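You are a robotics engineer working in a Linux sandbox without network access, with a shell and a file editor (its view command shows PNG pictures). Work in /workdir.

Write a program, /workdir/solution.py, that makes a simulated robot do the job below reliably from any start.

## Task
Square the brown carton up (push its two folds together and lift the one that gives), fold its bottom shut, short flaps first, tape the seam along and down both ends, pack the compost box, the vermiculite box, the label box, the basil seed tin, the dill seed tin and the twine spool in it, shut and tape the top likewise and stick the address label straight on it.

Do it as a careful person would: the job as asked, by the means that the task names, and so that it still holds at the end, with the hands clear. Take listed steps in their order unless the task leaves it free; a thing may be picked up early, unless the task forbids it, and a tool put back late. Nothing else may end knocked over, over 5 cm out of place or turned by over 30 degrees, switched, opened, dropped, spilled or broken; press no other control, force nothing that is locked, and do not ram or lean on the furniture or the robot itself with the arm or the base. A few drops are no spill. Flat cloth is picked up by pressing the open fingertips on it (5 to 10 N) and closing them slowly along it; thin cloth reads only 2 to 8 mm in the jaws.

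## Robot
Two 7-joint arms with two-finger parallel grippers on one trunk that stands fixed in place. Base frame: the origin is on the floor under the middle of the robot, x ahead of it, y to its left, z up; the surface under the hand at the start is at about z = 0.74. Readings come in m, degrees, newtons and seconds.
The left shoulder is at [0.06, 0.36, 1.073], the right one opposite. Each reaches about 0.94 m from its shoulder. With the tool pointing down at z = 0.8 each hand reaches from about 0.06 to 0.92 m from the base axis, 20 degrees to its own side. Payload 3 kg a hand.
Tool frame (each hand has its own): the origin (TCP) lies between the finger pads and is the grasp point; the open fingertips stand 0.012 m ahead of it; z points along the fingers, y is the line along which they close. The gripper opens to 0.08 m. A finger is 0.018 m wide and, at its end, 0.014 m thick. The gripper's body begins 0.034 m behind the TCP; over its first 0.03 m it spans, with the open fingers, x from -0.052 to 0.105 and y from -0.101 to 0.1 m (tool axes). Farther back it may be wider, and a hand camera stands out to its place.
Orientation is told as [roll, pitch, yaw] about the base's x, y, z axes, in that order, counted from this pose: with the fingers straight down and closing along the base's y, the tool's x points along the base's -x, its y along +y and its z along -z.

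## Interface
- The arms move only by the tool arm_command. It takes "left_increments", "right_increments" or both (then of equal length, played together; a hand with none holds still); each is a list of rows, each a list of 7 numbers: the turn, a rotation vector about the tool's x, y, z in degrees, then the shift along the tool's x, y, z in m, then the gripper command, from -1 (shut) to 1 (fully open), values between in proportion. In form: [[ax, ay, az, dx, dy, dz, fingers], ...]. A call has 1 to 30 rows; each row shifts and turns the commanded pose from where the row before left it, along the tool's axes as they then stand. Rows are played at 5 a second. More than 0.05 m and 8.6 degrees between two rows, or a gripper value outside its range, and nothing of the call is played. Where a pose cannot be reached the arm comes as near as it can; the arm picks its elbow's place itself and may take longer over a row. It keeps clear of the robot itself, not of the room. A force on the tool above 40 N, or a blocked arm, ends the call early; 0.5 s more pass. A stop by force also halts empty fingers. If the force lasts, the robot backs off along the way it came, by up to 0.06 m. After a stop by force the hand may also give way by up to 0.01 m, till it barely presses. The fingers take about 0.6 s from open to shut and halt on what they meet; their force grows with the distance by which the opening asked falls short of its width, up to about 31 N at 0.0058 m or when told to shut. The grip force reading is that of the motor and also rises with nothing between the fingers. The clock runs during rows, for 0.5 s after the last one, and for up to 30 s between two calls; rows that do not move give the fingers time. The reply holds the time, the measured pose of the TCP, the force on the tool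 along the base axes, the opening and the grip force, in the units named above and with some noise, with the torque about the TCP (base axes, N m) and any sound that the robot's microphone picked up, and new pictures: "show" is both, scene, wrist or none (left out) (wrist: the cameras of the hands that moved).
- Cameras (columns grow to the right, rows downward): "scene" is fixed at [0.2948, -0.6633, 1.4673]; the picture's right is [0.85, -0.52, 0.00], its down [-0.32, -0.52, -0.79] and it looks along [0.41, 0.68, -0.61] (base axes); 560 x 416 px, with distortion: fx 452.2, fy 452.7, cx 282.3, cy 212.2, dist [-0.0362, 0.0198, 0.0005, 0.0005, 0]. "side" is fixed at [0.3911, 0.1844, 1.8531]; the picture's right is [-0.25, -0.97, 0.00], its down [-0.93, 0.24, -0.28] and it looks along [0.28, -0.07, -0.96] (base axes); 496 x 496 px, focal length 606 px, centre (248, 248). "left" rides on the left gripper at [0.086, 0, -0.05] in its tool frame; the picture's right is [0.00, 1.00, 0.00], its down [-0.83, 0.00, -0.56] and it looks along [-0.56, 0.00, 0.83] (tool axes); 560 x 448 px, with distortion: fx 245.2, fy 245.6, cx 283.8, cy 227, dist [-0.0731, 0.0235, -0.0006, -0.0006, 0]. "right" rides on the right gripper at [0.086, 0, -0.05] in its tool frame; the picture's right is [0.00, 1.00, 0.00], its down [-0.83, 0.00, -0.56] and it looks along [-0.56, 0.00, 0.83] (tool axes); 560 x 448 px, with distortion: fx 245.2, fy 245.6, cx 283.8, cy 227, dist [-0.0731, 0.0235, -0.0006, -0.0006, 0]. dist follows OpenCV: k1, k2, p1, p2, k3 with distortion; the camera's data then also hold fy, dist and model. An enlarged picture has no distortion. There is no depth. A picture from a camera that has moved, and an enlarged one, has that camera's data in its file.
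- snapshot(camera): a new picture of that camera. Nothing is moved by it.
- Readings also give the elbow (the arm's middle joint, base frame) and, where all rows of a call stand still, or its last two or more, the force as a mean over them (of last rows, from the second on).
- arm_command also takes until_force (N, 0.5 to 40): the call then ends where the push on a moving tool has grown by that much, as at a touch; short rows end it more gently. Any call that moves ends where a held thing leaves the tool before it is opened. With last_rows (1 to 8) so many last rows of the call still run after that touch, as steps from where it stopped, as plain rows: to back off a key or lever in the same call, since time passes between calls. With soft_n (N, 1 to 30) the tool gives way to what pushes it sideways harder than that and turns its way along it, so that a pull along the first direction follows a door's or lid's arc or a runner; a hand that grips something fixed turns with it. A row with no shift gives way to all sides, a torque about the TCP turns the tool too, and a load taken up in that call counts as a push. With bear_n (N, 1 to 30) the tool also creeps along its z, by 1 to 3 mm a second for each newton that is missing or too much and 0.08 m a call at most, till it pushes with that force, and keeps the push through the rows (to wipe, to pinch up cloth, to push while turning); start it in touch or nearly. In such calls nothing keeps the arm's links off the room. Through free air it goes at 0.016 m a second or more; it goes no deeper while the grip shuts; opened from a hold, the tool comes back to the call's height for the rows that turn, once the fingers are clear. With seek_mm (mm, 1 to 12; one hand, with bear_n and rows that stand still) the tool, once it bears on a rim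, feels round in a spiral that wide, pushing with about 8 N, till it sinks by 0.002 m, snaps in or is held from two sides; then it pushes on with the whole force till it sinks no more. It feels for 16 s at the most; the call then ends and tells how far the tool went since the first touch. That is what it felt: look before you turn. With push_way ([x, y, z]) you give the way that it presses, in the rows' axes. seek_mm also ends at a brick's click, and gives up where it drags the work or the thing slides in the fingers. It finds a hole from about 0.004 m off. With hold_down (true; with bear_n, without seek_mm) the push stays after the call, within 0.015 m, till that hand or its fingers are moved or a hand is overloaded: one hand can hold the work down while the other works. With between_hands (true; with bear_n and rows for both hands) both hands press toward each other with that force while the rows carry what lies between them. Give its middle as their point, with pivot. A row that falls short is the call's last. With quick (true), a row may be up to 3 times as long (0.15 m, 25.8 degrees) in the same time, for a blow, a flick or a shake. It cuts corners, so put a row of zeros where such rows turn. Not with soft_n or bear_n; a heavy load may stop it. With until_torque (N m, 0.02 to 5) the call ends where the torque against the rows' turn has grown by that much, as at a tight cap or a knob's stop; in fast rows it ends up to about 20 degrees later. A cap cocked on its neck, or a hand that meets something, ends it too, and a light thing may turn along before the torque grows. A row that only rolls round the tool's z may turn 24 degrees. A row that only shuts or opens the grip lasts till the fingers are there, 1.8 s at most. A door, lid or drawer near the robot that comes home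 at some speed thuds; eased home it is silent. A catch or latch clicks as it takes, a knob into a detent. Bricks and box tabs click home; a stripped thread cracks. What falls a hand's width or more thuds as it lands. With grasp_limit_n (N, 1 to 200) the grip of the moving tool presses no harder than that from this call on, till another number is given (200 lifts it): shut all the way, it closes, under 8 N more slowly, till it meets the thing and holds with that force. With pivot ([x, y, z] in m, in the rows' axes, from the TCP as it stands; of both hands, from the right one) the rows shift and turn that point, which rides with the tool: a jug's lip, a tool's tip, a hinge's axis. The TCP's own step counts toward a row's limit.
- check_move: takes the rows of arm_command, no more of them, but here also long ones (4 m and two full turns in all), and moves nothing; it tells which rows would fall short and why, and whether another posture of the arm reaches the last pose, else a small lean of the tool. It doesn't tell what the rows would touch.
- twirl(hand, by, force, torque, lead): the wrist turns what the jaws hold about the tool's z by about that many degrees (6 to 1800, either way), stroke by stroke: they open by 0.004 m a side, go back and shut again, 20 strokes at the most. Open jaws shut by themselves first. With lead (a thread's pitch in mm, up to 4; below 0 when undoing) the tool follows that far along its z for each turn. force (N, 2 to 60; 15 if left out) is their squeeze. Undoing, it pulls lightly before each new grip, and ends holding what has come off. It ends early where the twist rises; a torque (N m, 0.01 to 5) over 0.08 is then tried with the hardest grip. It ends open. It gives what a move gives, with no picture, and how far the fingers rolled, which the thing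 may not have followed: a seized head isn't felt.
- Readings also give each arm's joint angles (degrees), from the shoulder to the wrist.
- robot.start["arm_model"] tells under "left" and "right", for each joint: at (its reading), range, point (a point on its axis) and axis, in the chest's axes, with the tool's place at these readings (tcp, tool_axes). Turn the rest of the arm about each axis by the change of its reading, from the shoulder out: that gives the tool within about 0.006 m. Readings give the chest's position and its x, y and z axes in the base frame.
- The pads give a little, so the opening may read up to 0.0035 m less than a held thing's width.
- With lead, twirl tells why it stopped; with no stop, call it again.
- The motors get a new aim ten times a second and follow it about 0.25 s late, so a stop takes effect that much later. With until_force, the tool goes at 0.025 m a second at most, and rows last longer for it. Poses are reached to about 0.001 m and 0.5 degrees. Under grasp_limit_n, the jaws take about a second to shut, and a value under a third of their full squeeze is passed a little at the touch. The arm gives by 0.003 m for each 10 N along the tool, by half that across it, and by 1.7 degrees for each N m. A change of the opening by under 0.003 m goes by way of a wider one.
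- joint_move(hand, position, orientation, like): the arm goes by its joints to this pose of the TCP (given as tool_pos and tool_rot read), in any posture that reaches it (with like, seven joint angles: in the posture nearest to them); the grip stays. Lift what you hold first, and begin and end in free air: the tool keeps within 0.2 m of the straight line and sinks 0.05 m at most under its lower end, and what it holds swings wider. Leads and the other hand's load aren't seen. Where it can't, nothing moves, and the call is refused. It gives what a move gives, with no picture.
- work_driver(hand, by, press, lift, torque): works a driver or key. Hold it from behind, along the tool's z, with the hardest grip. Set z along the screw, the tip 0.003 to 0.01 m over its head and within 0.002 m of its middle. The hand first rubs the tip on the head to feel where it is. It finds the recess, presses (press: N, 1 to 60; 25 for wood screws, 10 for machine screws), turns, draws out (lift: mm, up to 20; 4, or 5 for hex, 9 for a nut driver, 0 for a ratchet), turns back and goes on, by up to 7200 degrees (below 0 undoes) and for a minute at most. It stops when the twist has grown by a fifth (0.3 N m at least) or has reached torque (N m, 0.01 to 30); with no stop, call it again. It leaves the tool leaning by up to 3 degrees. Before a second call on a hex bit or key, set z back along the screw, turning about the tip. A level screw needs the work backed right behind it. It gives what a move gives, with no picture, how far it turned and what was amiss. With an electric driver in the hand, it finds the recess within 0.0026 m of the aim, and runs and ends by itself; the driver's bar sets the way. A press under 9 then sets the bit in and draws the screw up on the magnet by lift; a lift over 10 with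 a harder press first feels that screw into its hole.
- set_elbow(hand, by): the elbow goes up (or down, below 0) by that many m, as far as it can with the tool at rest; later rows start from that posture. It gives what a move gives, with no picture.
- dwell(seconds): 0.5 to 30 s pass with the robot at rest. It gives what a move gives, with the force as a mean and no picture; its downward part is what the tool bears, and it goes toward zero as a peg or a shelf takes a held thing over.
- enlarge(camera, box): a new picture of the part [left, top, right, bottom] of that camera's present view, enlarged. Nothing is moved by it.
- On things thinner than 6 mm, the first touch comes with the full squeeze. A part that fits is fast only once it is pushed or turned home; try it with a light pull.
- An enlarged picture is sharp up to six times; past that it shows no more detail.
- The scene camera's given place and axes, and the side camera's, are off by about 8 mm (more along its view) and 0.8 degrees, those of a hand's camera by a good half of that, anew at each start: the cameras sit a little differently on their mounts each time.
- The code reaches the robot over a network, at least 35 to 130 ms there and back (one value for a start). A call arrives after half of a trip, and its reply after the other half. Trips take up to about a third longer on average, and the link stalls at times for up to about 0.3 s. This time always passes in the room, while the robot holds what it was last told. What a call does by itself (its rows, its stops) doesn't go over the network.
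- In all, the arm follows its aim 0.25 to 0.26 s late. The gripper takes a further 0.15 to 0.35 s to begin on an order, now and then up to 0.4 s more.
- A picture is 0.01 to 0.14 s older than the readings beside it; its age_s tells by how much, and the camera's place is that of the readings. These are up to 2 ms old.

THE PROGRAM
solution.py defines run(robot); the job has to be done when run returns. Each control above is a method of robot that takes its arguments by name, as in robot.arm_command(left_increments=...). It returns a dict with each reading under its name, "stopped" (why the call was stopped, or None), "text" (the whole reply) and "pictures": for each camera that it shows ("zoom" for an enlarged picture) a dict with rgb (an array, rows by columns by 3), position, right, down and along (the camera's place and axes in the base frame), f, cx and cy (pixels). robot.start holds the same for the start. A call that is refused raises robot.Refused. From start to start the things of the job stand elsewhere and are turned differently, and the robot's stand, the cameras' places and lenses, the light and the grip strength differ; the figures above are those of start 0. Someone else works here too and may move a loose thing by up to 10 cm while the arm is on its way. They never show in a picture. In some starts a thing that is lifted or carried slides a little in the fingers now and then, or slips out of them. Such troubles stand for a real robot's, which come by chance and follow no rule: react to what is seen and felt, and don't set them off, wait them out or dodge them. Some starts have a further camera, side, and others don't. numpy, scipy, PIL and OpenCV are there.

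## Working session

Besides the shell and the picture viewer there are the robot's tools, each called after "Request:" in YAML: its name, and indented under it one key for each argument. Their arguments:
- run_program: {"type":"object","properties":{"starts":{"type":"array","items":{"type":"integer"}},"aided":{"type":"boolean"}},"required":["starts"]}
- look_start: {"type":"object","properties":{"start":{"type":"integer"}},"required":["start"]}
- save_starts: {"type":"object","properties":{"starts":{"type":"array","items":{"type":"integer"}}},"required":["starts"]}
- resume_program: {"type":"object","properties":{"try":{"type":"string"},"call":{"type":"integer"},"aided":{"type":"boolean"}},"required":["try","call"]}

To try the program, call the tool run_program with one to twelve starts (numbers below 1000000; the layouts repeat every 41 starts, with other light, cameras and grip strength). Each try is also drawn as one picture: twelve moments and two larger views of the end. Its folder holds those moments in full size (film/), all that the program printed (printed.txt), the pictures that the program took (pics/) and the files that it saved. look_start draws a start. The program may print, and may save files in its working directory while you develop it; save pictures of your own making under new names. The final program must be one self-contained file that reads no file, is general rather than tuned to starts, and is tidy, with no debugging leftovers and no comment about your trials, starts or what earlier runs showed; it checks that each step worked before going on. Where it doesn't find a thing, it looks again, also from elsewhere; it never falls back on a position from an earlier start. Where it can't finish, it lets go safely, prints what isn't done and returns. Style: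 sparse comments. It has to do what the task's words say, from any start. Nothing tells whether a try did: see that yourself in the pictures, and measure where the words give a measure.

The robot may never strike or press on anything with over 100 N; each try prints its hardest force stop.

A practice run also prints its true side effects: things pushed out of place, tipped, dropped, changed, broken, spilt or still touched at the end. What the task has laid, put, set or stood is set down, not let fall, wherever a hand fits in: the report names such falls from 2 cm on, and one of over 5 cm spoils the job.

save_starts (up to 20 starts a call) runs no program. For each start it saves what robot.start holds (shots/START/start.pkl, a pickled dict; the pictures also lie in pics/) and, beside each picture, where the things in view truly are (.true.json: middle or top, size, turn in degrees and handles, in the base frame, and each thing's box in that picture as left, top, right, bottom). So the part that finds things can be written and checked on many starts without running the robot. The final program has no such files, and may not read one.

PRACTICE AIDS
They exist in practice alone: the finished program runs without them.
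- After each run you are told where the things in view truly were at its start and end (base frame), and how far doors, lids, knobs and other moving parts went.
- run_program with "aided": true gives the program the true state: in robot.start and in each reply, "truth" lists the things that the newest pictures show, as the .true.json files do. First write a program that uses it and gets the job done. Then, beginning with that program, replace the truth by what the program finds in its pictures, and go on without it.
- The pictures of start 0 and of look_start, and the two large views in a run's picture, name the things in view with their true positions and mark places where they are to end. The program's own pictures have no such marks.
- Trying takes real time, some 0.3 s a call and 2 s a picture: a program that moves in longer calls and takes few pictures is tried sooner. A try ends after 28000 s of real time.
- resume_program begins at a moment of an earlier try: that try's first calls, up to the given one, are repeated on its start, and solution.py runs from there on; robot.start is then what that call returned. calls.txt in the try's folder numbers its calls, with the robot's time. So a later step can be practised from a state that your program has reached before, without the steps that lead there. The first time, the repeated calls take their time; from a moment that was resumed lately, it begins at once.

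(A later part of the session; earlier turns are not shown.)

```bash
cd /workdir; cat src/a_geom.py src/c_see.py
```

```text
"""Squares, folds, tapes, packs and labels the brown carton."""
import contextlib
import itertools
import math
import re
from collections import namedtuple

import cv2
import numpy as np
from scipy.ndimage import map_coordinates
from scipy.optimize import least_squares
from scipy.spatial import ConvexHull
from scipy.spatial.transform import Rotation

X, Y, Z = np.eye(3)
HANDS = ('left', 'right')
SIDE = {'left': 1, 'right': -1}
OTHER = {'left': 'right', 'right': 'left'}
TABLE = 0.74


class Failed(Exception):
    pass


def vec(*a):
    return np.array(a, float)


def unit(v):
    v = np.asarray(v, float)
    return v / (np.linalg.norm(v, axis=-1, keepdims=True) + 1e-12)


def dist(a, b=0):
    return float(np.linalg.norm(np.asarray(a) - b))


def cos(a):
    return math.cos(math.radians(a))


def sin(a):
    return math.sin(math.radians(a))


def heading(a):
    return vec(cos(a), sin(a), 0)


def bearing(v):
    return math.degrees(math.atan2(v[1], v[0]))


def wrap(a, period=360):
    return (a + period / 2) % period - period / 2


def level(p, z):
    return vec(p[0], p[1], z)


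def turn(axis, a):
    return Rotation.from_rotvec(unit(axis) * math.radians(a)).as_matrix()


def angle_about(a, b, axis):
    return np.degrees(np.arctan2((np.cross(a, b) * axis).sum(-1), (a * b).sum(-1)))


def frame(z, x):
    z = unit(z)
    x = unit(x - z * (x @ z))
    return np.column_stack([x, np.cross(z, x), z])


# ---------------------------------------------------------------- seeing

CELL = 0.004
BARE = 0.075


def block(x0, x1, y0, y1, z0, z1):
    return np.array([(x, y, z) for x in (x0, x1) for y in (y0, y1) for z in (z0, z1)])


def slab(length, width, height):
    return block(-length / 2, length / 2, -width / 2, width / 2, 0, height)


def drum(x, y, r, z0, z1):
    return np.array([(x + r * cos(a), y + r * sin(a), z) for a in range(0, 360, 15) for z in (z0, z1)])


def hull(points):
    return cv2.convexHull(np.ascontiguousarray(points[:, :2], np.float32), returnPoints=False)[:, 0]


def depths(polygon, points):
    inward = unit(np.roll(polygon, -1, 0) - polygon)[:, ::-1] * (-1, 1)
    return points[:, :2] @ inward.T - (polygon * inward).sum(1)


def depth_in(polygon, points):
    """How far the points lie inside a convex counter-clockwise polygon (below zero: outside)."""
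    return depths(polygon, points).min(1)


def placed(points, pose):
    c, s = cos(pose[2]), sin(pose[2])
    return points @ vec((c, s, 0), (-s, c, 0), (0, 0, 1)) + (pose[0], pose[1], TABLE)


def ground(points, pose):
    points = placed(points, pose)[:, :2]
    return points[hull(points)]


class Thing:
    """Convex parts on the table; the pose is x, y, yaw and any shape values."""

    slack = 0.0025

    def __init__(self, name, colour, parts, period, face=None, veils=(), sided=False):
        self.name, self.colour, self.parts, self.period, self.sided = name, colour, parts, period, sided
        self.face = face or parts[:1]
        self.veils = list(veils)
        self.pose = None

    def shape(self, pose):
        return self.parts

    def contrast(self, view):
        return view.busy

    def telling(self, views):
        """How well the pictures bear out which end is which."""
        return agreement(self, views)[1]

    def centre(self, height=0.0):
        return vec(self.pose[0], self.pose[1], TABLE + height)

    def axis(self):
        return heading(self.pose[2])

    def bodies(self):
        return self.shape(self.pose) + self.veils

    def footprint(self, pose=None):
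        return ground(np.vstack(self.bodies()), self.pose if pose is None else pose)


class View:
    """A hand camera's picture, with colours measured against the bare table.

    The mount holds the camera's own turn and shift errors and the shift of its arm's readings.
    """

    def __init__(self, picture, mount, gap, bare):
        self.eye = vec(*picture['position'])
        self.axes = np.array([picture[k] for k in ('right', 'down', 'along')], float)
        self.focal = vec(picture['f'], picture.get('fy', picture['f']))
        self.middle = vec(picture['cx'], picture['cy'])
        self.lens = picture.get('dist', [0] * 5)
        self.mount = mount
        log = np.log(cv2.GaussianBlur(picture['rgb'].astype(np.float32), (0, 0), 0.7) + 6)
        tone = np.dstack([log[..., 0] - log[..., 1], log[..., 2] - log[..., 1], log[..., 1]])
        self.clear = np.zeros(tone.shape[:2], np.uint8)
        self.clear[3:-3, 3:-3] = 1
        for side in (1, -1):
            finger = np.vstack([block(-0.013, 0.013, gap / 2 - 0.003, gap / 2 + 0.02, -0.005, 0.015),
                                block(-0.02, 0.02, gap / 2 - 0.003, gap / 2 + 0.045, -0.04, -0.02)])
            outline = self.distort((finger * (1, side, 1) - CAMERA) @ CAMERA_AXES)
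            cv2.fillConvexPoly(self.clear, outline[hull(outline)].astype(np.int32), 0)
        values, seen = self.sample(tone, grid(0.22, 0.95, -0.55, 0.55, TABLE, 0.008).reshape(-1, 3))
        values = values[seen]
        if len(values) > 50:
            greenest = np.median(values[values[:, 0] <= np.percentile(values[:, 0], 20)], 0)
            if bare is None or dist(greenest[:2], bare[:2]) < 0.16:
                bare = greenest
                for _ in range(4):
                    alike = np.hypot(*(values - bare)[:, :2].T) < 0.06
                    bare = np.median(values[alike], 0) if alike.any() else bare
        self.bare = bare
        self.tone = (tone - bare).astype(np.float32)
        self.busy = cv2.morphologyEx(np.hypot(self.tone[..., 0], self.tone[..., 1]), cv2.MORPH_CLOSE, np.ones((3, 3)))
        self.empty = (self.busy < 0.06) & (np.abs(self.tone[..., 2] + 0.2) < 0.5)

    def local(self, points, mount=None):
        m = self.mount if mount is None else mount
        p = (points + m[6:] - self.eye) @ self.axes.T
        return p @ vec((1, m[2], -m[1]), (-m[2], 1, m[0]), (m[1], -m[0], 1)) + m[3:6]

    def distort(self, p):
        x, y = np.clip(p[..., :2] / np.maximum(p[..., 2:], 0.01), -2.5, 2.5).T
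        k1, k2, p1, p2, k3 = self.lens
        r2 = x * x + y * y
        gain = 1 + r2 * (k1 + r2 * (k2 + r2 * k3))
        bent = [x * gain + 2 * p1 * x * y + p2 * (r2 + 2 * x * x), y * gain + p1 * (r2 + 2 * y * y) + 2 * p2 * x * y]
        return np.array(bent).T * self.focal + self.middle

    def pixels(self, points, mount=None):
        return self.distort(self.local(points, mount))

    def sample(self, image, points):
        """The image's values where the points show, and which of them are in view."""
        h, w = self.clear.shape
        at = np.clip(self.pixels(points).round(), 0, (w - 1, h - 1)).astype(int)
        return image[at[..., 1], at[..., 0]], self.clear[at[..., 1], at[..., 0]] > 0

    def likeness(self, colour):
        low, high = vec(*colour).T
        return ((self.tone > low) & (self.tone < high)).all(-1)

    def outline(self, thing, pose):
        """Points on the thing's silhouette, as weights on its corners, with outward pixel normals."""
        parts = thing.shape(pose)
        solids = [placed(p, pose) for p in parts + thing.veils]
        local = [self.local(s) for s in solids]
        flat = [p[:, :2] / np.maximum(p[:, 2:], 0.01) for p in local]
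        rings = [hull(f) for f in flat]
        corners = np.vstack(solids[:len(parts)])
        weights, tangents, first = [], [], 0
        for k, part in enumerate(parts):
            for i, j in zip(rings[k], np.roll(rings[k], -1)):
                if min(local[k][i, 2], local[k][j, 2]) < 0.03:
                    continue
                n = int(min(30, 1 + dist(flat[k][i], flat[k][j]) * self.focal[0] / 6))
                share = (np.arange(n) + 0.5) / n
                w = np.zeros((n, len(corners)))
                w[:, first + i], w[:, first + j] = 1 - share, share
                p = self.local(w @ corners)
                free = np.ones(n, bool)
                for other, ring in enumerate(rings):
                    if other != k:
                        free &= depth_in(flat[other][ring], p[:, :2] / p[:, 2:]) < 0.001
                weights.append(w[free])
                tangents += [unit(solids[k][j] - solids[k][i])] * int(free.sum())
            first += len(part)
        if not tangents:
            return np.zeros((0, len(corners))), np.zeros((0, 2)), np.zeros((0, 2))
        weights = np.vstack(weights)
        at = self.pixels(weights @ corners)
        along = unit(self.pixels(weights @ corners + 0.001 * np.array(tangents)) - at)
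        seen = self.sample(self.clear, weights @ corners)[1]
        return weights[seen], at[seen], (along[:, ::-1] * (1, -1))[seen]

    def edges(self, image, at, normal, reach):
        """Offset along each normal to the nearest drop of the image; nan if none, inf if all is bare."""
        t = np.arange(-reach - 4, reach + 3.1, 0.5)
        where = (at[:, None] + normal[:, None] * t[:, None]).T[::-1]
        value = map_coordinates(image, where, order=1, mode='nearest').T
        clear = map_coordinates(self.clear, where, order=0).T > 0
        window = np.lib.stride_tricks.sliding_window_view(value, 15, axis=1)
        drop = (window[..., 7:9] > BARE).all(-1) & (window[..., 9:] <= BARE).all(-1)
        drop &= np.lib.stride_tricks.sliding_window_view(clear, 15, axis=1).all(-1)
        best = np.where(drop, np.abs(t[8:-6] - 1), 1e3).argmin(1)
        rows = np.arange(len(at))
        w = window[rows, best]
        half = (w[:, 1:9].max(1) + w[:, 11:].mean(1)) / 2
        last = 13 - (w[:, 13::-1] >= half[:, None]).argmax(1)
        part = (w[rows, last] - half) / (w[rows, last] - w[rows, last + 1] + 1e-9)
        offset = t[best + last] + 0.5 * np.clip(part, 0, 1)
        empty = value[:, np.abs(t + 2).argmin()] <= BARE
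        return np.where(drop.any(1), offset, np.where(empty, np.inf, np.nan))


def grid(x0, x1, y0, y1, z, step=CELL):
    x, y = np.meshgrid(np.arange(x0, x1, step), np.arange(y0, y1, step))
    return np.dstack([x, y, np.full(x.shape, z)])


def fit(things, views, reaches, mounts=()):
    """Fits the things' poses, and the given camera mounts, to their silhouettes."""
    cuts = np.cumsum([len(t.pose) for t in things] + [9] * len(mounts))[:-1]
    spread = np.concatenate([vec(0.03, 0.03, *[20] * (len(t.pose) - 2)) for t in things]
                            + [np.repeat((0.006, 0.004, 0.001), 3)] * len(mounts))
    prior = np.concatenate([t.pose for t in things] + [np.zeros(9)] * len(mounts))
    x = np.concatenate([t.pose for t in things] + list(mounts))
    index = np.split(np.arange(len(x)), cuts)
    for reach in reaches:
        rows, misses = [np.zeros((0, len(x)))], [[]]
        for view in views:
            own = [index[len(things) + i] for i, m in enumerate(mounts) if m is view.mount]
            for k, thing in enumerate(things):
                weights, at, normal = view.outline(thing, thing.pose)
                offset = view.edges(thing.contrast(view), at, normal, reach) if len(at) else np.zeros(0)
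                ok = np.isfinite(offset)
                slope = np.zeros((ok.sum(), len(x)))
                for i in np.concatenate([index[k]] + own) if ok.any() else ():
                    y = x.copy()
                    y[i] += spread[i] / 100
                    corners = placed(np.vstack(thing.shape(y[index[k]])), y[index[k]])
                    moved = view.pixels(weights[ok] @ corners, y[own[0]] if own else None)
                    slope[:, i] = ((moved - at[ok]) * normal[ok]).sum(1) * 100
                rows.append(slope)
                misses.append(offset[ok])
        slope, miss = np.vstack(rows), np.concatenate(misses)
        step = np.zeros(len(x))
        for width in (reach, reach / 2, reach / 4, reach / 5):
            weighted = slope.T / (1 + ((miss - slope @ step) / width) ** 2)
            step = np.linalg.solve(weighted @ slope + np.eye(len(x)), weighted @ miss + (prior - x) / spread)
        x = x + step * spread
        for thing, i in zip(things, index):
            thing.pose = x[i]
        for mount, i in zip(mounts, index[len(things):]):
            mount[:] = x[i]


def agreement(thing, views, tolerance=1.5):
    """Share of the telling silhouette points that lie on an edge, and the share of all points."""
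    good = telling = total = 0
    for view in views:
        _, at, normal = view.outline(thing, thing.pose)
        if len(at):
            offset = view.edges(thing.contrast(view), at, normal, 8)
            slack = max(tolerance, thing.slack * view.focal[0] / dist(view.eye, thing.centre()))
            good += (np.abs(offset) < slack).sum()
            telling += (~np.isnan(offset)).sum()
            total += len(at)
    return good / max(telling, 8), good / max(total, 8)


def candidates(thing, views, table, near, taken):
    """Poses at which the thing's coloured face fits the pictures, best first."""
    x0, x1, y0, y1 = (0.1, 1.1, -0.8, 0.8) if near is None else np.repeat(near[:2], 2) + 0.36 * vec(-1, 1, -1, 1)
    cells = grid(x0, x1, y0, y1, TABLE + thing.face[0][:, 2].max())
    votes, count = np.zeros((2, *cells.shape[:2]), np.float32)
    for view in views:
        alike, seen = view.sample(view.likeness(thing.colour) - 0.3 * view.empty, cells)
        weight = seen / np.maximum(np.linalg.norm(cells - view.eye, axis=-1), 0.2) ** 2
        votes += alike * weight
        count += weight
    heat = votes / (count + 0.2)
    heat[depth_in(table, cells.reshape(-1, 3)).reshape(heat.shape) < -0.03] = -0.1
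    pixel = lambda points, x, y: ((points[:, :2] - (x, y)) / CELL).round().astype(np.int32)
    for other in taken:
        cv2.fillConvexPoly(heat, pixel(other.footprint(), x0, y0), -0.1)
    size = int(np.abs(np.vstack(thing.face)[:, :2]).max() * 1.42 / CELL) + 5
    scores = []
    yaws = np.arange(0, max(thing.period, 1), 10)
    for yaw in yaws:
        inside = np.zeros((2 * size + 1,) * 2, np.uint8)
        for face in thing.face:
            cv2.fillConvexPoly(inside, pixel(ground(face, (0, 0, yaw)), -size * CELL, -size * CELL), 1)
        rim = cv2.dilate(inside, np.ones((9, 9))) - cv2.dilate(inside, np.ones((3, 3)))
        kernel = inside / inside.sum() - 0.8 * rim / rim.sum()
        scores.append(cv2.filter2D(heat, -1, kernel, borderType=cv2.BORDER_CONSTANT))
    best, which = np.max(scores, 0), np.argmax(scores, 0)
    if near is not None:
        best[np.linalg.norm(cells[..., :2] - near[:2], axis=-1) > 0.2] = 0
    for _ in range(3):
        i, j = np.unravel_index(best.argmax(), best.shape)
        if best[i, j] < 0.12:
            return
        yield vec(*cells[i, j, :2], yaws[which[i, j]])
        cv2.circle(best, (int(j), int(i)), 8, 0, -1)


def follow(thing, views):
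    """Refits a thing that is expected to be about where it was."""
    before = thing.pose
    fit([thing], views, (14, 10, 6, 4, 3))
    sure, share = agreement(thing, views)
    if sure > 0.7 and share > 0.25:
        return True
    thing.pose = before
    return False


def find(thing, views, table, near=None, taken=(), tolerance=1.5):
    before = thing.pose
    for pose in candidates(thing, views, table, near, taken):
        tried = []
        for flip in (0, 180) if thing.sided else (0,):
            thing.pose = pose + (0, 0, flip)
            if before is not None and not thing.sided and thing.period:
                thing.pose = vec(*pose[:2], before[2] + wrap(pose[2] - before[2], thing.period), *before[3:])
            fit([thing], views, (14, 10, 6, 4))
            tried.append((thing.telling(views) if thing.sided else 0, thing.pose))
        thing.pose = max(tried, key=lambda t: t[0])[1]
        sure, share = agreement(thing, views, tolerance)
        if sure > 0.7 and share > 0.3:
            return True
    thing.pose = before
    return False


def find_fallen(good, views, table, near, taken):
    """Finds a good that may have come to lie on any of its sides."""
    before, found = good.pose, []
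    for way in good.ways:
        good.lay(way)
        if find(good, views, table, near, taken):
            found.append((sum(agreement(good, views)), way, good.pose))
        good.pose = before
    _, way, good.pose = max(found, key=lambda f: f[0], default=(0, good.ways[0], before))
    good.lay(way)
    return bool(found)


def coloured(views, points, colour):
    """The share of the points in view that show the colour."""
    found = [view.sample(view.likeness(colour), points) for view in views]
    alike = np.concatenate([like[seen] for like, seen in found])
    return alike.sum() / (len(alike) + 1)


def bare_cells(views):
    """Points of the table that the pictures show bare."""
    cells = grid(0.1, 1.15, -0.85, 0.85, TABLE, 0.008)
    votes = 0
    for view in views:
        bare, seen = view.sample(view.empty, cells)
        votes = votes + (bare & seen)
    bare = cv2.morphologyEx((votes > 0).astype(np.uint8), cv2.MORPH_OPEN, np.ones((3, 3)))
    _, labels, stats, _ = cv2.connectedComponentsWithStats(bare)
    if len(stats) < 2:
        raise Failed('the table is not in sight')
    return cells[labels == 1 + stats[1:, cv2.CC_STAT_AREA].argmax()]
```

```bash
cd /workdir; cat src/d_things.py src/e_plan.py src/z_dev.py
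```

```text
# ---------------------------------------------------------------- the things of the job

# Colours: ranges of log(red/green), log(blue/green) and log(green) over the table's.
BROWN = ((0.17, 0.55), (-0.32, 0.03), (-1.2, 0.4))
YELLOW = ((0.1, 0.42), (-1.2, -0.28), (-0.6, 0.8))
WHITE = ((0.0, 0.24), (0.07, 0.33), (0.2, 1.2))
GREEN = ((-0.9, -0.1), (-0.5, 0.05), (-0.9, 0.5))
BLUE = ((-0.7, 0.03), (0.3, 1.3), (-0.9, 0.4))
RED = ((0.6, 1.8), (-0.08, 0.4), (-1.5, 0.2))
CREAM = ((0.06, 0.22), (-0.01, 0.14), (-0.3, 0.6))


class Good(Thing):
    """The slot is its place in the carton; the hold is how far off its middle, how slanted and how deep it is gripped."""

    def __init__(self, name, colour, size, slot, hold, round_=False):
        super().__init__(name, colour, [], 0)
        length, width, height = size
        if round_:
            lying = drum(0, width / 2, width / 2, -height / 2, height / 2)[:, [0, 2, 1]]
            self.ways = [(drum(0, 0, width / 2, 0, height), 0, hold), (lying, 180, (0, 0, 0.012))]
        else:
            self.ways = [(slab(*size), 180, hold), (slab(length, height, width), 180, hold),
                         (slab(width, height, length), 180, (0, 0, 0.012))]
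        self.slot, self.fallen = slot, False
        self.lay(self.ways[0])

    def lay(self, way):
        part, self.period, self.hold = way
        self.parts, self.face, self.size = [part], [part], np.ptp(part, axis=0)

    def contrast(self, view):
        return cv2.morphologyEx(view.busy, cv2.MORPH_CLOSE, np.ones((5, 5)))


class Flat(Thing):
    """The flat carton; its x runs from the fold that stays down to the fold that gives."""

    def __init__(self):
        profile = ((-1, 0), (-1, 0.007), (-0.17, 0.0128), (1, 0.0128), (1, 0.0053), (0.17, 0))
        parts = [np.array([(x * length, k * width, z) for x, z in profile for k in (1, -1)])
                 for length, width in ((0.181, 0.0505), (0.1775, 0.1263))]
        super().__init__('flat carton', BROWN, parts, 180, face=[slab(0.356, 0.252, 0.012)], sided=True)

    def telling(self, views):
        """Darkness where the slits between the upper layer's flaps should be."""
        points = np.array([[(x, k * y, 0.011) for x in np.arange(-0.038, -0.022, 0.001)]
                           for y in np.arange(0.062, 0.12, 0.008) for k in (1, -1)])
        found = [view.sample(view.tone[..., 2], placed(points, self.pose)) for view in views]
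        dark = np.concatenate([(np.median(light, 1) - light.min(1))[seen.all(1)] for light, seen in found])
        return dark.sum() / (len(dark) + 3)


class Label(Thing):
    """The label on its feeder; its x runs from the overhanging end to the far one."""

    def __init__(self):
        super().__init__('address label', WHITE, [block(-0.057, 0.057, -0.038, 0.038, 0.075, 0.075)], 180, sided=True)

    def bodies(self):
        return [block(-0.035, 0.088, -0.06, 0.06, 0, 0.076), block(-0.057, 0, -0.038, 0.038, 0, 0.076)]

    def telling(self, views):
        """The feeder goes on beyond the label's far end, so no table shows there."""
        points = placed(grid(0.064, 0.08, -0.045, 0.045, 0.07), self.pose)
        found = [view.sample(view.empty, points) for view in views]
        empty = np.concatenate([bare[seen] for bare, seen in found])
        return -empty.sum() / (len(empty) + 3)

    def contrast(self, view):
        light = cv2.morphologyEx(view.tone[..., 2], cv2.MORPH_CLOSE, np.ones((5, 5)))
        return 0.4 * np.maximum(light, -0.3)


HALF_LENGTH, HALF_WIDTH, HALF_HEIGHT = 0.1085, 0.0785, 0.0545
CARD, FLAP = 0.0035, 0.075
LONG_HINGE, SHORT_HINGE = 0.051, 0.047
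ON_FLAPS = LONG_HINGE + FLAP


class Carton(Thing):
    """The opened carton; after the yaw its pose holds its skew and the angles of the upper flaps (90: shut)."""

    def __init__(self):
        super().__init__('carton', BROWN, None, 180, face=[slab(0.217, 0.157, 0.005)])
        self.middle, self.bottom = HALF_WIDTH, ON_FLAPS

    def expect(self, place, yaw, middle, short=0, long=0):
        """The height of its middle tells how it stands: on its side, on its top flaps or on its bottom."""
        self.middle = middle
        self.pose = vec(place[0], place[1], yaw, 0, short, short, long, long)

    def shape(self, pose):
        skew = math.tan(math.radians(pose[3]))
        if self.middle == HALF_WIDTH:
            parts = [block(-0.105, 0.105, -self.bottom, ON_FLAPS, 0, 0.157),
                     block(-0.1085, 0.1085, 0.004 - self.bottom, 0.122, CARD, 0.1535)]
            return [p @ vec((1, 0, 0), (0, 1, 0), (sin(pose[3]), 0, cos(pose[3]))) for p in parts]
        rim = self.middle + LONG_HINGE - 0.0015
        parts = [block(-0.105, 0.105, -0.0785, 0.0785, 0, rim), block(-0.1085, 0.1085, -0.075, 0.075, 0.004, rim - 0.003)]
        for out, angle, reach, span, z in zip((-X, X, -Y, Y), pose[4:], (0.1065, 0.1065, 0.0765, 0.0765),
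                                              (0.072, 0.072, 0.1025, 0.1025), rim - vec(0.004, 0.004, 0, 0)):
            axes = vec(cos(angle) * Z - sin(angle) * out, np.cross(Z, out), sin(angle) * Z + cos(angle) * out)
            parts.append(reach * out + z * Z + block(0, FLAP + 0.001, -span, span, 0, CARD) @ axes)
        return [p @ vec((1, 0, 0), (skew, 1, 0), (0, 0, 1)) for p in parts]


GUN_MIDDLE = vec(0.139, -0.0515, 0)  # from the roller, whose x runs toward the handle's end


def make_things():
    handle, roll, roller, hub, plate, guide = (part - GUN_MIDDLE for part in (
        block(0.1615, 0.292, -0.0452, -0.0228, 0.0155, 0.0425), drum(0.1036, -0.06, 0.055, 0.005, 0.053),
        drum(0, 0, 0.0117, 0.004, 0.054), drum(0.1036, -0.06, 0.036, 0.05, 0.053), block(0.012, 0.168, -0.06, 0, 0, 0.01),
        np.vstack([drum(0.012, -0.02, 0.01, 0.004, 0.054), drum(0.07, -0.08, 0.01, 0.004, 0.054)])))
    gun = Thing('tape gun', RED, [handle, roll, roller], 360, face=[handle, hub], veils=[plate, guide])
    easel = [np.array([(x, y, z) for x in (-0.211, 0.211) for y, z in profile]) for profile in
             (((-0.0965, 0), (0.052, 0.265), (0.054, 0.264)), ((-0.0965, 0), (0.098, 0), (0.01, 0.19)))]
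    leaflet = Thing('leaflet', CREAM, easel, 180, face=[slab(0.42, 0.19, 0.005)], sided=True)
    leaflet.slack = 0.008
    goods = [Good('compost box', BROWN, (0.078, 0.052, 0.04), (-0.05, -0.018), (0.022, 27, 0.009)),
             Good('vermiculite box', YELLOW, (0.07, 0.045, 0.036), (0.05, -0.022), (0.02, 33, 0.009)),
             Good('label box', WHITE, (0.098, 0.028, 0.02), (-0.05, 0.031), (0.041, 28, 0.008)),
             Good('basil seed tin', GREEN, (0.045, 0.045, 0.025), (-0.04, -0.018), (0, 0, 0.013), True),
             Good('dill seed tin', BLUE, (0.045, 0.045, 0.025), (0.016, -0.022), (0, 0, 0.013), True),
             Good('twine spool', BROWN, (0.042, 0.042, 0.04), (0.05, 0.025), (0, 0, 0.007), True)]
    return Flat(), gun, Label(), leaflet, goods


# ---------------------------------------------------------------- finding room

# Where both arms work well on the standing carton, and the table space that they need there and for squaring.
STANDS = [vec(x, y, -55) for x, y in ((0.46, -0.035), (0.452, -0.03), (0.445, -0.025))]
STAND_ZONE = vec((-0.21, -0.19, 0), (0.285, -0.19, 0), (0.285, 0.1, 0), (0.23, 0.16, 0), (-0.21, 0.16, 0))
SQUARE_ZONE = vec(*[(x, k * y, 0) for x, y in ((-0.335, 0.04), (-0.25, 0.128), (0.22, 0.128), (0.3, 0.04)) for k in (1, -1)])
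PEEL_ZONE = block(-0.225, -0.125, -0.032, 0.032, 0, 0)
ARMS_ZONE = block(0, 0.76, -0.8, 0.8, 0, 0)

Grasp = namedtuple('Grasp', 'spot bearing pitch width opening cant', defaults=[0])
GUN_GRIP, GUN_PITCH = 0.18, 25
GUN_AXES = vec((-cos(GUN_PITCH), 0, -sin(GUN_PITCH)), (0, -1, 0), (-sin(GUN_PITCH), 0, cos(GUN_PITCH)))
GUN_GRASP = Grasp(vec(GUN_GRIP - TIP * sin(GUN_PITCH), -0.034, 0.032 - TIP * cos(GUN_PITCH)) - GUN_MIDDLE,
                  180, GUN_PITCH, 0.023, 0.06)
GUN_HUB = vec(0.1036, -0.06, 0.053) - GUN_MIDDLE
LEAFLET_GRASPS = [Grasp(vec(0, 0.0408, 0.243), b, pitch, 0.002, 0.07, -29.3 * cos(b)) for b in (0, 180) for pitch in (0, 20)]


def facing(d):
    """Gives each hand the one of the two opposite directions that lies on its side."""
    d = d if d[1] + 0.3 * d[0] > 0 else -d
    return {'left': d, 'right': -d}


def apart(a, b):
    """The gap between two convex polygons, below zero if they overlap."""
    return -min(depths(a, b).max(0).min(), depths(b, a).max(0).min())


def hand_points(gap):
    fingers = [(x, k * (gap / 2 + y * thick), z) for x in (-0.009, 0, 0.009) for k in (1, -1) for y in (0, 1)
               for z, thick in ((TIP, 0.014), (0, 0.018), (-0.011, 0.022), (-0.022, 0.026))]
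    body = [(k * x, y, z) for y in np.linspace(-0.102, 0.102, 15) for k in (1, -1)
            for x, z in ((0.02, -0.034), (0.03, -0.06), (0.03, -0.105))]
    camera = [(x, y, z) for y in (-0.016, 0, 0.016) for x, z in
              ((-0.052, -0.042), (-0.052, -0.078), (0.05, -0.05), (0.075, -0.04), (0.097, -0.048), (0.109, -0.067))]
    wrist = [(r * cos(a), r * sin(a), z) for a in range(0, 360, 30) for r, z in ((0.06, -0.13), (0.08, -0.19), (0.11, -0.23))]
    return np.array(fingers + body + camera + wrist)


def walls(things, place=None):
    return [ConvexHull(placed(body, t.pose if place is None else place)).equations for t in things for body in t.bodies()]


def room(pose, obstacles):
    points = pose[0] + hand_points(pose[2]) @ pose[1].T
    gaps = [(points @ planes[:, :3].T + planes[:, 3]).max(1).min() for planes in obstacles]
    return min(gaps + [4 * (points[:, 2].min() - TABLE)])


def hand_pose(place, grasp):
    d = heading(place[2] + grasp.bearing)
    R = turn(d, grasp.cant) @ frame(-Z * cos(grasp.pitch) + d * sin(grasp.pitch), d)
    return placed(grasp.spot, place) - TIP * R[:, 2], R, grasp.opening


def good_grasps(good, packing):
    """For packing, a box is taken aslant near one end, so that it reaches down to the carton's floor."""
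    length, width, height = good.size
    ways = [(b, width) for b in (range(0, 360, 30) if good.period == 0 else (0, 180))]
    if not packing and good.period and length < 0.072:
        ways += [(90, length), (270, length)]
    holds = [good.hold] if packing else [(0, pitch, min(0.02, height - 0.009)) for pitch in (0, 14, 28)]
    return [Grasp((height - depth) * Z - back * heading(b), b, pitch, w, min(OPEN, w + slack))
            for b, w in ways for back, pitch, depth in holds for slack in (0.022, 0.013)]


def touches_on(spot, gap):
    return [Grasp(spot, b, pitch, gap, gap) for b in range(0, 360, 30) for pitch in (0, 14, 28)]


def best_grasp(place, grasps, obstacles, hands=HANDS, least=6):
    best = (-np.inf, None)
    for grasp in grasps:
        pose = hand_pose(place, grasp)
        free = min(room(pose, obstacles), room(shifted(pose, 0.06 * Z), obstacles))
        for hand in hands if free > 0.004 else ():
            (q, margin), (_, above) = (natural(hand, pose[0] + up * Z, pose[1]) for up in (0, 0.07))
            if min(margin, above) > least and twisted(q[None])[0] < 45 / least:
                score = (min(margin, above, 24) / 12 + min(free, 0.016) / 0.008 + 20 * (grasp.opening - grasp.width)
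                         - grasp.pitch / 50 - abs(q[6] + 60) / 300 - abs(q[4]) / 100
                         - 2 * dist(pose[0][:2], SHOULDER[hand][:2]))
                best = max(best, (score, (hand, grasp)), key=lambda b: b[0])
    return best[1]


def flat_touches(start, goal):
    """Where the fingertips lie on the flat carton to slide it: as near its middle as both hands can reach."""
    left = 0 if facing(heading(goal[2]))['left'] @ heading(goal[2]) > 0 else 180
    for off in (0, 0.025, -0.025, 0.045, -0.045):
        spots = {(h, b): 0.12 * heading(b) + vec(off, 0, 0.0115) for h, b in zip(HANDS, (left, 180 - left))}
        reach = {h: dist(placed(spot, start)[:2], SHOULDER[h][:2]) for (h, _), spot in spots.items()}
        if max(reach.values()) < 0.775:
            break
    return {h: Grasp(spot, b, -10 * (0.42 < reach[h] < 0.62), 0.06, 0.06) for (h, b), spot in spots.items()}


def moved(thing, pose, shift=0.012, spin=8):
    return dist(thing.pose[:2], pose[:2]) > shift or thing.period > 0 and abs(wrap(thing.pose[2] - pose[2])) > spin


def drag_path(start, goal, lag):
    spin = wrap(goal[2] - start[2])
    return [vec(*(start[:2] + (goal[:2] - start[:2]) * t), start[2] + spin * t ** lag) for t in np.linspace(0, 1, 13)]


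def plan_work(flat, loose, stuck, fixed, table):
    """Picks the places for squaring and for standing the carton that have the fewest things in the way."""
    loose, stuck, fixed = ([t.footprint() for t in things] for things in (loose, stuck, fixed))

    def stuck_in(zones):
        return sum(min(apart(zone, shape) for zone in zones) < 0.015 for shape in stuck)

    def cost(zones):
        gaps = [min(apart(zone, shape) for zone in zones) for shape in fixed + loose]
        return (sum(300 * max(0, 0.015 - gap) for gap in gaps[:len(fixed)])
                + sum(gap < 0.015 for gap in gaps[len(fixed):]))

    stand = next((s for s in STANDS if min(apart(ground(STAND_ZONE, s), f) for f in fixed) > 0.01), STANDS[-1])
    outline, plans = flat.parts[1], []
    for x, y, yaw, flip, lag in itertools.product((0.43, 0.47, 0.52), (-0.07, -0.02, 0.03), (-60, -75, -90), (0, 180), (0.6, 1, 2)):
        goal = vec(x, y, yaw + flip)
        spin = abs(wrap(goal[2] - flat.pose[2]))
        left_end = facing(heading(goal[2]))['left'] @ turn(Z, goal[2] - flat.pose[2])
        if spin < 105 and left_end[1] > -0.1 and depth_in(table, flat.footprint(goal)).min() > 0:
            path = drag_path(flat.pose, goal, lag)
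            swept, needed = [ground(outline, p) for p in path[2::2]], [ground(SQUARE_ZONE, goal), ground(STAND_ZONE, stand)]
            cramp = sum(max(0, 0.4 - dist((goal + 0.2 * d - SHOULDER[h])[:2])) for h, d in facing(heading(yaw)).items())
            effort = spin / 200 + dist(goal[:2], stand[:2]) * 3 + abs(lag - 1) / 20 + 200 * cramp
            plans.append((cost(swept + needed) + 5 * stuck_in(swept) + effort, goal, lag, swept, needed))
    if not plans:
        raise Failed('there is no room to square the carton')
    return (stand, *min(plans, key=lambda p: p[0])[1:])


# ==== development harness (not part of the final program)
import pickle, traceback, time as _time, os
_log = open('log.txt', 'w')
def log(*a):
    print(*[np.round(x, 4).tolist() if isinstance(x, np.ndarray) else round(float(x), 4) if isinstance(x, float) else x for x in a], file=_log, flush=True)
class Spy:
    def __init__(s, r, n): s.r = r; s.n = n; s.start = r.start; s.Refused = r.Refused; s.T = {}; s.note(r.start); s.pics = []; s.last = r.start
    def note(s, out):
        for x in out.get('truth') or []: s.T[x['name']] = dict(x, n=s.n)
    def __getattr__(s, k):
        def call(**kw):
            fr = [f for f in traceback.extract_stack()[:-1] if f.filename == __file__ or f.filename.endswith('solution.py')]
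            where = '>'.join(f'{f.name}:{f.lineno}' for f in fr if f.name not in ('run', 'call', 'go', 'move', 'shift', 'fly', 'view', 'look', '<listcomp>', 'wrapped'))[-70:]
            try: out = getattr(s.r, k)(**kw)
            except s.r.Refused as e:
                log('   REFUSED', where, k, str(e)[:160]); raise
            s.n += 1; s.note(out)
            extra = [x for x in out['text'].split('\n') if not any(x.startswith(p) for p in ('t:', 'left_', 'right_', 'stops so far', 'chest', 'right joints', 'left joints'))]
            if k == 'snapshot':
                s.pics.append((s.n, kw['camera'], out['pictures'][kw['camera']], out.get('truth'), s.last.get(kw['camera'] + '_finger_gap')))
                log(s.n, where, 'PIC', kw['camera']); return out
            s.last = out
            hs = [h for h in HANDS if h + '_increments' in kw or kw.get('hand') == h] or HANDS
            log(s.n, out['t'], where, *[f"|{h[0]} {np.round(out[h + '_tool_pos'], 3).tolist()} F{out[h + '_contact_force']} g{out[h + '_finger_gap']:.3f} q{np.round(out[h + '_joint angles']).astype(int).tolist()}".replace(', ', ',') for h in hs], *(['\n      !', str(extra)[:260]] if extra else []))
            return out
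        return call
def true_pose(th, T):
    n = {'flat carton': 'brown carton', 'tape gun': 'red tape gun', 'carton': 'brown carton'}.get(th.name, th.name)
    if n not in T or th.pose is None: return ''
    x = T[n]; c = np.array(x['centre'][:2]); y = x['yaw']
    if th.name == 'flat carton': c = c + .075 * heading(y)[:2]
    if th.name == 'carton' and th.middle != HALF_WIDTH:
        w = heading(y + 90)[:2]; c = c + .07675 * w * np.sign((th.pose[:2] - c) @ w)
    if n == 'red tape gun': y += 180
    if n == 'address label': y += 90
    fl = ' '.join(sorted(''.join(w[0] for w in k.split()[2:]) + f"={v['now']:.0f}" for k, v in T.items() if 'now' in v and th.name == 'carton' and v['n'] >= x['n'] - 1))
    return f"err(mm,deg) {np.round((th.pose[:2] - c) * 1e3, 1).tolist()} {wrap(th.pose[2] - y, 180):.1f} tilt {x.get('tilt')} age {SPY.n - x['n']} {fl}"
def _wrap(fn):
    def wrapped(thing, views, *a, **k):
        ok = fn(thing, views, *a, **k)
        log('   ', fn.__name__, thing.name, ok, thing.pose if thing.pose is not None else None, np.array(agreement(thing, views)).round(2) if thing.pose is not None else '', true_pose(thing, SPY.T))
        SPY.fits.append((SPY.n, len(views), thing.name, ok, thing.pose, getattr(thing, 'middle', None)))
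        return ok
    return wrapped
follow, find = _wrap(follow), _wrap(find)
_hub = hub_slip
def hub_slip(view):
    out = _hub(view); log('    hub', out.round(1), {k: v for k, v in SPY.T.get('red tape gun', {}).items() if k in ('tilt', 'yaw')}); return out
_shows = Job.tape_shows
def _ts(job):
    ok = _shows(job); log('    tape shows', ok, np.round(job.shown, 2)); return ok
Job.tape_shows = _ts
_col = coloured
def coloured(*a):
    out = _col(*a); log('    coloured', out); return out
_print = print
def print(*a, **k):
    if 'file' not in k: log('  >>>', *a)
    _print(*a, **k)
    if 'file' not in k and str(a[0]).startswith('Trouble'):
        TROUBLES.append(1)
        if len(TROUBLES) > 4: raise RuntimeError('too many troubles')
TROUBLES = []
def run(robot):
    global SPY
    k0, state = 0, None
    if RESUME:
        n0, k0, state = pickle.load(open(RESUME, 'rb'))
    SPY = Spy(robot, n0 if RESUME else 0); SPY.__dict__['fits'] = []
    SPY.start.setdefault('arm_model', None)
    job = Job(SPY)
    if state:
        arms = state.pop('arms'); job.arms.__dict__.update(arms)
        for t in [job.flat, job.gun, job.label, job.leaflet, job.carton] + job.goods: t.__dict__.update(state['things'][t.name])
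        job.__dict__.update(state['job']); job.packed = [g for g in job.goods if g.name in state['packed']]
        job.homes = {t: state['homes'][t.name] for t in [job.gun, job.label, job.leaflet] + job.goods if t.name in state['homes']}
    try:
        for k, (name, step) in enumerate(job.steps()):
            if k < k0: continue
            things = [job.flat, job.gun, job.label, job.leaflet, job.carton] + job.goods
            pickle.dump((SPY.n, k, dict(arms={a: v for a, v in job.arms.__dict__.items() if a not in ('robot', 'last')},
                things={t.name: {a: v for a, v in t.__dict__.items() if a in ('pose', 'middle', 'bottom', 'face', 'size', 'parts', 'hold', 'period', 'fallen')} for t in things}, packed=[g.name for g in job.packed], homes={t.name: p for t, p in job.homes.items()},
                job={a: v for a, v in job.__dict__.items() if a not in ('arms', 'flat', 'gun', 'label', 'leaflet', 'carton', 'goods', 'packed', 'homes', 'views')})), open(f'state{k}.pkl', 'wb'))
            if k > LAST: break
            log('=====', k, name, 'call', SPY.n); t0 = _time.process_time()
            job.attempt(step) if hasattr(job, 'attempt') else step()
            log('      cpu', round(_time.process_time() - t0, 1))
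            if k == 0: pickle.dump(({t.name: t.pose for t in job.others()}, job.table), open('layout.pkl', 'wb'))
            if k == 0: log('   mounts', *[m * 1e3 for m in job.arms.mount.values()], *[f'\n      {t.name} {np.round(t.pose, 3).tolist()} {true_pose(t, SPY.T)}' for t in job.others()])
    except Exception as e:
        log('FAILED', traceback.format_exc()[-700:]); print('FAILED', name, repr(e))
        try:
            for h in HANDS: SPY.snapshot(camera=h)
        except Exception: pass
    pickle.dump((SPY.pics, SPY.fits, job.arms.mount), open('pics.pkl', 'wb'))
```

```bash
cd /workdir; grep -n -B6 -A8 "crack" runs/053_start128/log.txt | cut -c1-260; grep -n "Trouble" runs/053_start124/log.txt | cut -c1-200; cat tools/mock.py | head -150
```

```text
315-236 481.8 ttempt:2010>pack:1873>pack_one:1885>take:1325>approach:1314>travel:426 |l [0.732,0.277,0.825] F[-0.6,-0.3,0.2] g0.067 q[23,40,-20,116,-28,-7,-134]
316-237 attempt:2010>pack:1873>pack_one:1885>take:1325>approach:1314 PIC left
317-    follow vermiculite box True [0.7587, 0.2776, 5.8586] [1.0, 1.0] err(mm,deg) [-0.3, -1.4] -0.1 tilt 0 age 0 
318-238 482.9 attempt:2010>pack:1873>pack_one:1885>take:1328 |l [0.733,0.275,0.805] F[-0.7,-0.9,0.6] g0.067 q[23,43,-20,114,-28,-9,-134]
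319-239 484.6 attempt:2010>pack:1873>pack_one:1885>take:1329 |l [0.733,0.276,0.776] F[-0.3,0.2,0.3] g0.067 q[24,48,-22,112,-27,-11,-132]
320-240 486.9 attempt:2010>pack:1873>pack_one:1885>take:1330>grip:342 |l [0.733,0.276,0.776] F[0.7,-0.4,-0.3] g0.040 q[24,48,-22,112,-27,-11,-132] 
321:      ! ['heard: crack']
322-241 488.3 attempt:2010>pack:1873>pack_one:1885>take:1336 |l [0.733,0.276,0.846] F[0.1,-0.1,-0.1] g0.040 q[21,37,-18,116,-30,-5,-134]
323-242 493.2 attempt:2010>pack:1873>pack_one:1890>travel:426 |l [0.471,-0.087,0.998] F[0.6,0.2,-0.2] g0.040 q[45,14,2,111,-1,55,-8]
324-243 495.0 attempt:2010>pack:1873>pack_one:1891 |l [0.472,-0.088,0.843] F[0.1,0.1,-0.2] g0.040 q[47,29,0,114,0,37,-8]
325-244 498.3 attempt:2010>pack:1873>pack_one:1892>touch:357 |l [0.472,-0.088,0.811] F[0.3,-0.2,1.3] g0.040 q[47,33,0,114,0,34,-8] 
326-      ! ["stopped in row 13 (left hand): the force on the tool changed by as much as was asked; the commanded pose now lies on the row's line, as far along as the tool got"]
327-245 500.3 attempt:2010>pack:1873>pack_one:1894>grip:342 |l [0.472,-0.088,0.81] F[0.3,-0.6,3.2] g0.051 q[47,33,1,114,0,34,-9]
328-246 502.0 attempt:2010>pack:1873>pack_one:1897 |l [0.468,-0.088,1.0] F[0.4,-0.9,-0.5] g0.051 q[46,14,2,111,-1,55,-8]
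329-247 507.1 ttempt:2010>pack:1873>pack_one:1885>take:1325>approach:1314>travel:426 |l [0.757,0.405,0.824] F[1.0,0.0,-0.2] g0.050 q[-1,40,-2,111,9,0,-188]
177:  >>> Trouble: the tape gun slipped out of the fingers.
180:  >>> Trouble: stopped in row 1 (right hand): the held thing left the tool.
829:  >>> Trouble: the leaflet is not back in its place.
840:  >>> Trouble: the leaflet is not back in its place.
851:  >>> Trouble: the leaflet is not back in its place.
863:    print(f'Trouble: {trouble}.')
"""Offline kinematic mock: python errors, reach, clearances. usage: mock.py [-v] [-fast] N.."""
import sys,glob,pickle,time,traceback,os
import numpy as np
sys.path.insert(0,'/workdir/tools'); import fol,arm2
src=''.join(open(f).read() for f in sorted(glob.glob('/workdir/src/[a-y]_*.py')))
open(f'/tmp/sol{os.getpid()}.py','w').write(src); os.replace(f'/tmp/sol{os.getpid()}.py','/tmp/sol.py'); exec(compile(src,'/tmp/sol.py','exec'))
np.set_printoptions(precision=3,suppress=True,linewidth=170)
ST=pickle.load(open('/workdir/shots/0/start.pkl','rb')); AM=ST['arm_model']
def fkp(h,q):
    m=AM[h]; R=np.eye(3); t=vec(0,0,1.073); P=[]
    for i in range(7):
        a=unit(m['axis'][i]); p=np.array(m['point'][i]); P.append(R@p+t)
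        Q=turn(a,q[i]-m['at'][i]); t=t+R@(p-Q@p); R=R@Q
    return np.array(P)
COL={'flat carton':(150,110,70),'carton':(150,110,70),'tape gun':(170,40,35),'address label':(235,235,235),'leaflet':(205,200,180),'compost box':(150,110,70),'vermiculite box':(210,180,50),'label box':(225,225,225),'basil seed tin':(50,130,60),'dill seed tin':(50,90,170),'twine spool':(160,120,75)}
TRACE=os.environ.get('TRACE')
class Mock:
    class Refused(Exception): pass
    def __init__(s,lay,verbose):
        s.lay,s.tab=lay; s.v=verbose; s.n=0; s.t=0; s.job=None; s.notes={}; s.held={}
        s.p={h:vec(*ST[h+'_tool_pos']) for h in HANDS}; s.R={h:DOWN.copy() for h in HANDS}; s.q={h:vec(*ST[h+'_joint angles']) for h in HANDS}
        s.g={h:.08 for h in HANDS}; s.F={h:np.zeros(3) for h in HANDS}; s.start=dict(s.reply(),arm_model=AM); s.ob={}
    def reply(s,stopped=None,text=''):
        s.n+=1; o=dict(t=s.t,stopped=stopped,text=text,pictures={})
        for h in HANDS:
            o.update({h+'_tool_pos':s.p[h].tolist(),h+'_tool_rot':Rotation.from_matrix(s.R[h]@DOWN.T).as_euler('xyz',degrees=True).tolist(),h+'_contact_force':s.F[h].tolist(),h+'_ft_torque':[0,0,0],h+'_finger_gap':s.g[h],h+'_joint angles':s.q[h].tolist(),h+'_gripper_force':0})
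        return o
    def site(s):
        f=sys._getframe(); out=[]
        while f:
            if f.f_code.co_filename=='/tmp/sol.py' and isinstance(f.f_locals.get('self'),Job): out.append(f)
            f=f.f_back
        return out
    def note(s,kind,val,extra=''):
        k=('>'.join(f'{f.f_code.co_name}:{f.f_lineno}' for f in s.site()[::-1] if f.f_code.co_name not in('look','attempt'))[-60:],kind)
        if k not in s.notes or val<s.notes[k][0]: s.notes[k]=(val,extra,s.n)
    def check(s,h):
        j=s.job; p,R=s.p[h],s.R[h]; names=[f.f_code.co_name for f in s.site()]
        pts=hand_points(s.g[h]); pts=p+pts[pts[:,2]>-.2]@R.T; P=fkp(h,s.q[h])
        arm=np.vstack([np.linspace(P[3],P[5],8),np.linspace(P[5],p-.16*R[:,2],4)])
        for t in s.world():
            if t.name in s.held.values() : continue
            key=(t.name,tuple(t.pose),getattr(t,'middle',0))
            if key not in s.ob: s.ob[key]=[ConvexHull(placed(b+(np.arange(len(b))%2)[:,None]*vec(0,0,1e-4),t.pose)).equations for b in t.bodies()]
            d=min((pts@E[:,:3].T+E[:,3]).max(1).min() for E in s.ob[key]); a=min((arm@E[:,:3].T+E[:,3]).max(1).min() for E in s.ob[key])-.055
            box=t.name in('carton','flat carton'); transit=any(n in('look','rest') for n in names) or sys._getframe(3).f_code.co_name in('fly','steer') or sys._getframe(2).f_code.co_name=='steer'
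            mine=any(f.f_locals.get('thing') is t for f in s.site()) or t.name=='address label' and 'peel_label' in names
            if (d<.003 and not (box and not transit) and not (mine and not transit)) : s.note(f'{h} hand near {t.name}',d)
            if a<(-.01 if box else .01): s.note(f'{h} ARM near {t.name}',a)
        if h in s.held and s.held[h]=='tape gun':
            G=np.vstack(j.gun.bodies()); hp,hR,_=hand_pose(vec(0,0,0),GUN_GRASP); G=(placed(G,vec(0,0,0))-hp)@hR@R.T+p
            for t in s.world():
                if t is j.gun or t.name=='carton' and sys._getframe(2).f_code.co_name!='steer' and sys._getframe(3).f_code.co_name!='fly': continue
                d=min((G@E[:,:3].T+E[:,3]).max(1).min() for E in s.ob[(t.name,tuple(t.pose),getattr(t,'middle',0))])
                if d<.002: s.note(f'GUN near {t.name}',d)
        o=OTHER[h]; Po=fkp(o,s.q[o]); oa=np.vstack([np.linspace(Po[3],Po[5],8),np.linspace(Po[5],s.p[o]-.07*s.R[o][:,2],5)])
        d=arm2.gap(s.q['left'],s.q['right'],s.g['left'],s.g['right'])
        if d[0]<.05: s.note('arms close '+d[1]+'/'+d[2],d[0])
        if s.held.get(h)=='tape gun':
            d=np.linalg.norm(np.vstack([G,pts])[:,None]-oa,axis=-1).min()-.06
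            if d<.015: s.note('gun/hand near other arm',d)
        if pts[:,2].min()<TABLE-.006: s.note(f'{h} under table',pts[:,2].min()-TABLE)
    def track(s,h,p,R,like=None):
        if like is not None:
            q,m=postures(h,p,R)
            if not len(q): raise s.Refused('no')
            i=np.argmin(((q-like)**2).sum(1)); q1,ok=fol.follow(h,q[i],*s.off(h,p,R))
            P=np.array([fol.fk(h,s.q[h]+(q1-s.q[h])*t)[0] for t in np.linspace(0,1,9)]); dev=np.linalg.norm(P-np.linspace(P[0],P[-1],9),axis=1).max()
            if dev>.2 or P[:,2].min()<min(P[0,2],P[-1,2])-.05: s.note(f'{h} REFUSED',-dev); raise s.Refused('no way')
            if dev>.1: s.note(f'{h} jm swing',-dev)
            q0=s.q[h]
            for t in (.25,.5,.75) if dev>.02 else ():
                s.q[h]=q0+(q1-q0)*t; s.p[h],s.R[h]=fol.fk(h,s.q[h])[:2]; s.check(h)
        else: q1,ok=fol.follow(h,s.q[h],*s.off(h,p,R))
        m=np.minimum(q1-JOINT_MIN,JOINT_MAX-q1); m[[0,2]]+=10*(abs(q1[1])<25)
        if not ok: s.note(f'{h} SHORT',-1,(p,q1.round())); return False
        if m.min()<3 or q1[3]>169: s.note(f'{h} margin j{m.argmin()+1}',m.min(),(p,q1.round()))
        if abs(q1[4])>100 and s.held.get(h)!='tape gun' and abs(q1[5])<25: s.note(f'{h} wrist spin',-abs(q1[4]),q1.round())
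        s.q[h]=q1; s.p[h]=p; s.R[h]=R; return True
    def off(s,h,p,R): return p,R
    def arm_command(s,**kw):
        rows={h:kw[h+'_increments'] for h in HANDS if h+'_increments' in kw}; n={len(r) for r in rows.values()}
        assert len(n)==1 and 1<=min(n)<=30,n
        import json; json.dumps(kw)
        fr=s.site(); name=fr[0].f_code.co_name; stop=None; text=''
        for h,rs in rows.items():
            for r in rs:
                assert len(r)==7 and dist(r[:3])<=8.6 and dist(r[3:6])<=.05 and -1<=r[6]<=1,r
        for i in range(min(n)):
            for h,rs in rows.items():
                r=rs[i]; g=(r[6]+1)*.04
                if g<.001 and name=='take': s.held[h]=fr[0].f_locals['thing'].name; s.w=fr[0].f_locals['grasp'].width-.001
                if g>.001: s.held.pop(h,None)
                s.g[h]=s.w if h in s.held else g
                if dist(r[:6])>0:
                    if not s.track(h,s.p[h]+s.R[h]@r[3:6],s.R[h]@Rotation.from_rotvec(r[:3],degrees=True).as_matrix()): return s.reply()
                    s.check(h)
            s.t+=.2 if 'until_force' not in kw else max(.2,dist(r[3:6])/.025)
        s.t+=.7
        if TRACE and TRACE in [f.f_code.co_name for f in fr]: print('      ',s.n,fr[0].f_code.co_name,fr[0].f_lineno,*[f'{h[0]} {s.p[h]} {s.q[h].round().astype(int).tolist()}' for h in rows])
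        if 'until_force' in kw and name!='take':
            f=sys._getframe(); back=0
            while f and f.f_code.co_name!='touch': f=f.f_back
            if f: back=dist(f.f_locals['way'])
            s.p[h]=s.p[h]-back*unit(s.R[h]@r[3:6]); stop='changed by as much as was asked'
        for h in HANDS: s.F[h]=np.zeros(3)
        if name=='tumble' and 'u' in fr[0].f_locals and 'gap' in fr[0].f_locals and 'squeeze' not in fr[0].f_locals: u=fr[0].f_locals['u']; s.F={'right':7*u,'left':-7*u}
        if name=='tumble' and 'squeeze' in fr[0].f_locals and min(n)>12: s.job.carton.pose=vec(5,5,*s.job.carton.pose[2:])
        return s.reply(stop,'heard: rip' if name in('tape','roll') else '')
    def joint_move(s,hand,position,orientation,like):
        s.nj=getattr(s,'nj',0)+1
        R=Rotation.from_euler('xyz',orientation,degrees=True).as_matrix()@DOWN
        s.track(hand,vec(*position),R,vec(*like)); s.check(hand); s.t+=2.5
        if TRACE and TRACE in [f.f_code.co_name for f in s.site()]: print('       jm',hand[0],s.p[hand],s.q[hand].round())
        return s.reply()
    def set_elbow(s,hand,by):
        s.ne=getattr(s,'ne',0)+1
        s.q[hand]=fol.elbow_up(hand,s.q[hand]); s.t+=2; return s.reply()
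    def dwell(s,seconds): s.t+=seconds; return s.reply()
    def world(s):
        j=s.job; out=[]
        for t in [j.flat if j.carton.pose is None else j.carton,j.gun,j.label,j.leaflet]+[g for g in j.goods if g not in j.packed]:
            if t.pose is None:
                import copy; t=copy.copy(t); t.pose=s.lay[t.name]
            out.append(t)
        return out
    def snapshot(s,camera):
        h=camera; A=(s.R[h]@CAMERA_AXES).T
        pic=dict(position=s.p[h]+s.R[h]@CAMERA,right=A[0],down=A[1],along=A[2],f=245.2,fy=245.6,cx=283.8,cy=227,dist=[-0.0731,0.0235,-0.0006,-0.0006,0],rgb=np.full((448,560,3),(120,150,125),np.uint8))
        if not FAST:
            v=View(pic,np.zeros(9),.08,None); im=pic['rgb']
            for t in sorted(s.world(),key=lambda t:-dist(t.centre(),v.eye)):
                for b in t.shape(t.pose):
                    c=placed(b,t.pose); c=(c[:,None,None]+(c[None,:,None]-c[:,None,None])*vec(0,.25,.5)[:,None]).reshape(-1,3); c=c[v.local(c)[:,2]>.03]
                    if len(c)>3:
                        px=v.pixels(c); cv2.fillConvexPoly(im,(px[hull(px)]*16).astype(np.int32),COL[t.name],cv2.LINE_AA,4)
            s.lastpic=im
        s.n+=1; return dict(pictures={h:pic},text='')
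def draw(j,n):
    S=420; px=lambda p:(int((0.8-p[1])*S),int((1.15-p[0])*S)); im=np.full((int(1.15*S),int(1.6*S),3),255,np.uint8)
    poly=lambda P,c:cv2.polylines(im,[np.array([px(p) for p in P])],True,c,1,cv2.LINE_AA)
    poly(j.table,(0,160,0))
    for z in j.zones: poly(z,(255,120,0))
    for t in j.others():
        for b in t.bodies(): poly(ground(b,t.pose),(0,0,255) if t is j.gun else (0,0,0))
        cv2.putText(im,t.name[:4],px(t.pose),0,.35,(200,0,0))
    for h in HANDS: cv2.circle(im,px(SHOULDER[h]),int(.08*S),(0,0,0)); cv2.circle(im,px(j.arms.place(h)),5,(200,0,200),-1)
    cv2.putText(im,str(n),(5,20),0,.7,(0,0,0)); cv2.imwrite(f'/workdir/tmp/d{n}.png',im)
_route=route
def route(model,hand,start,approach,work,bias):
```

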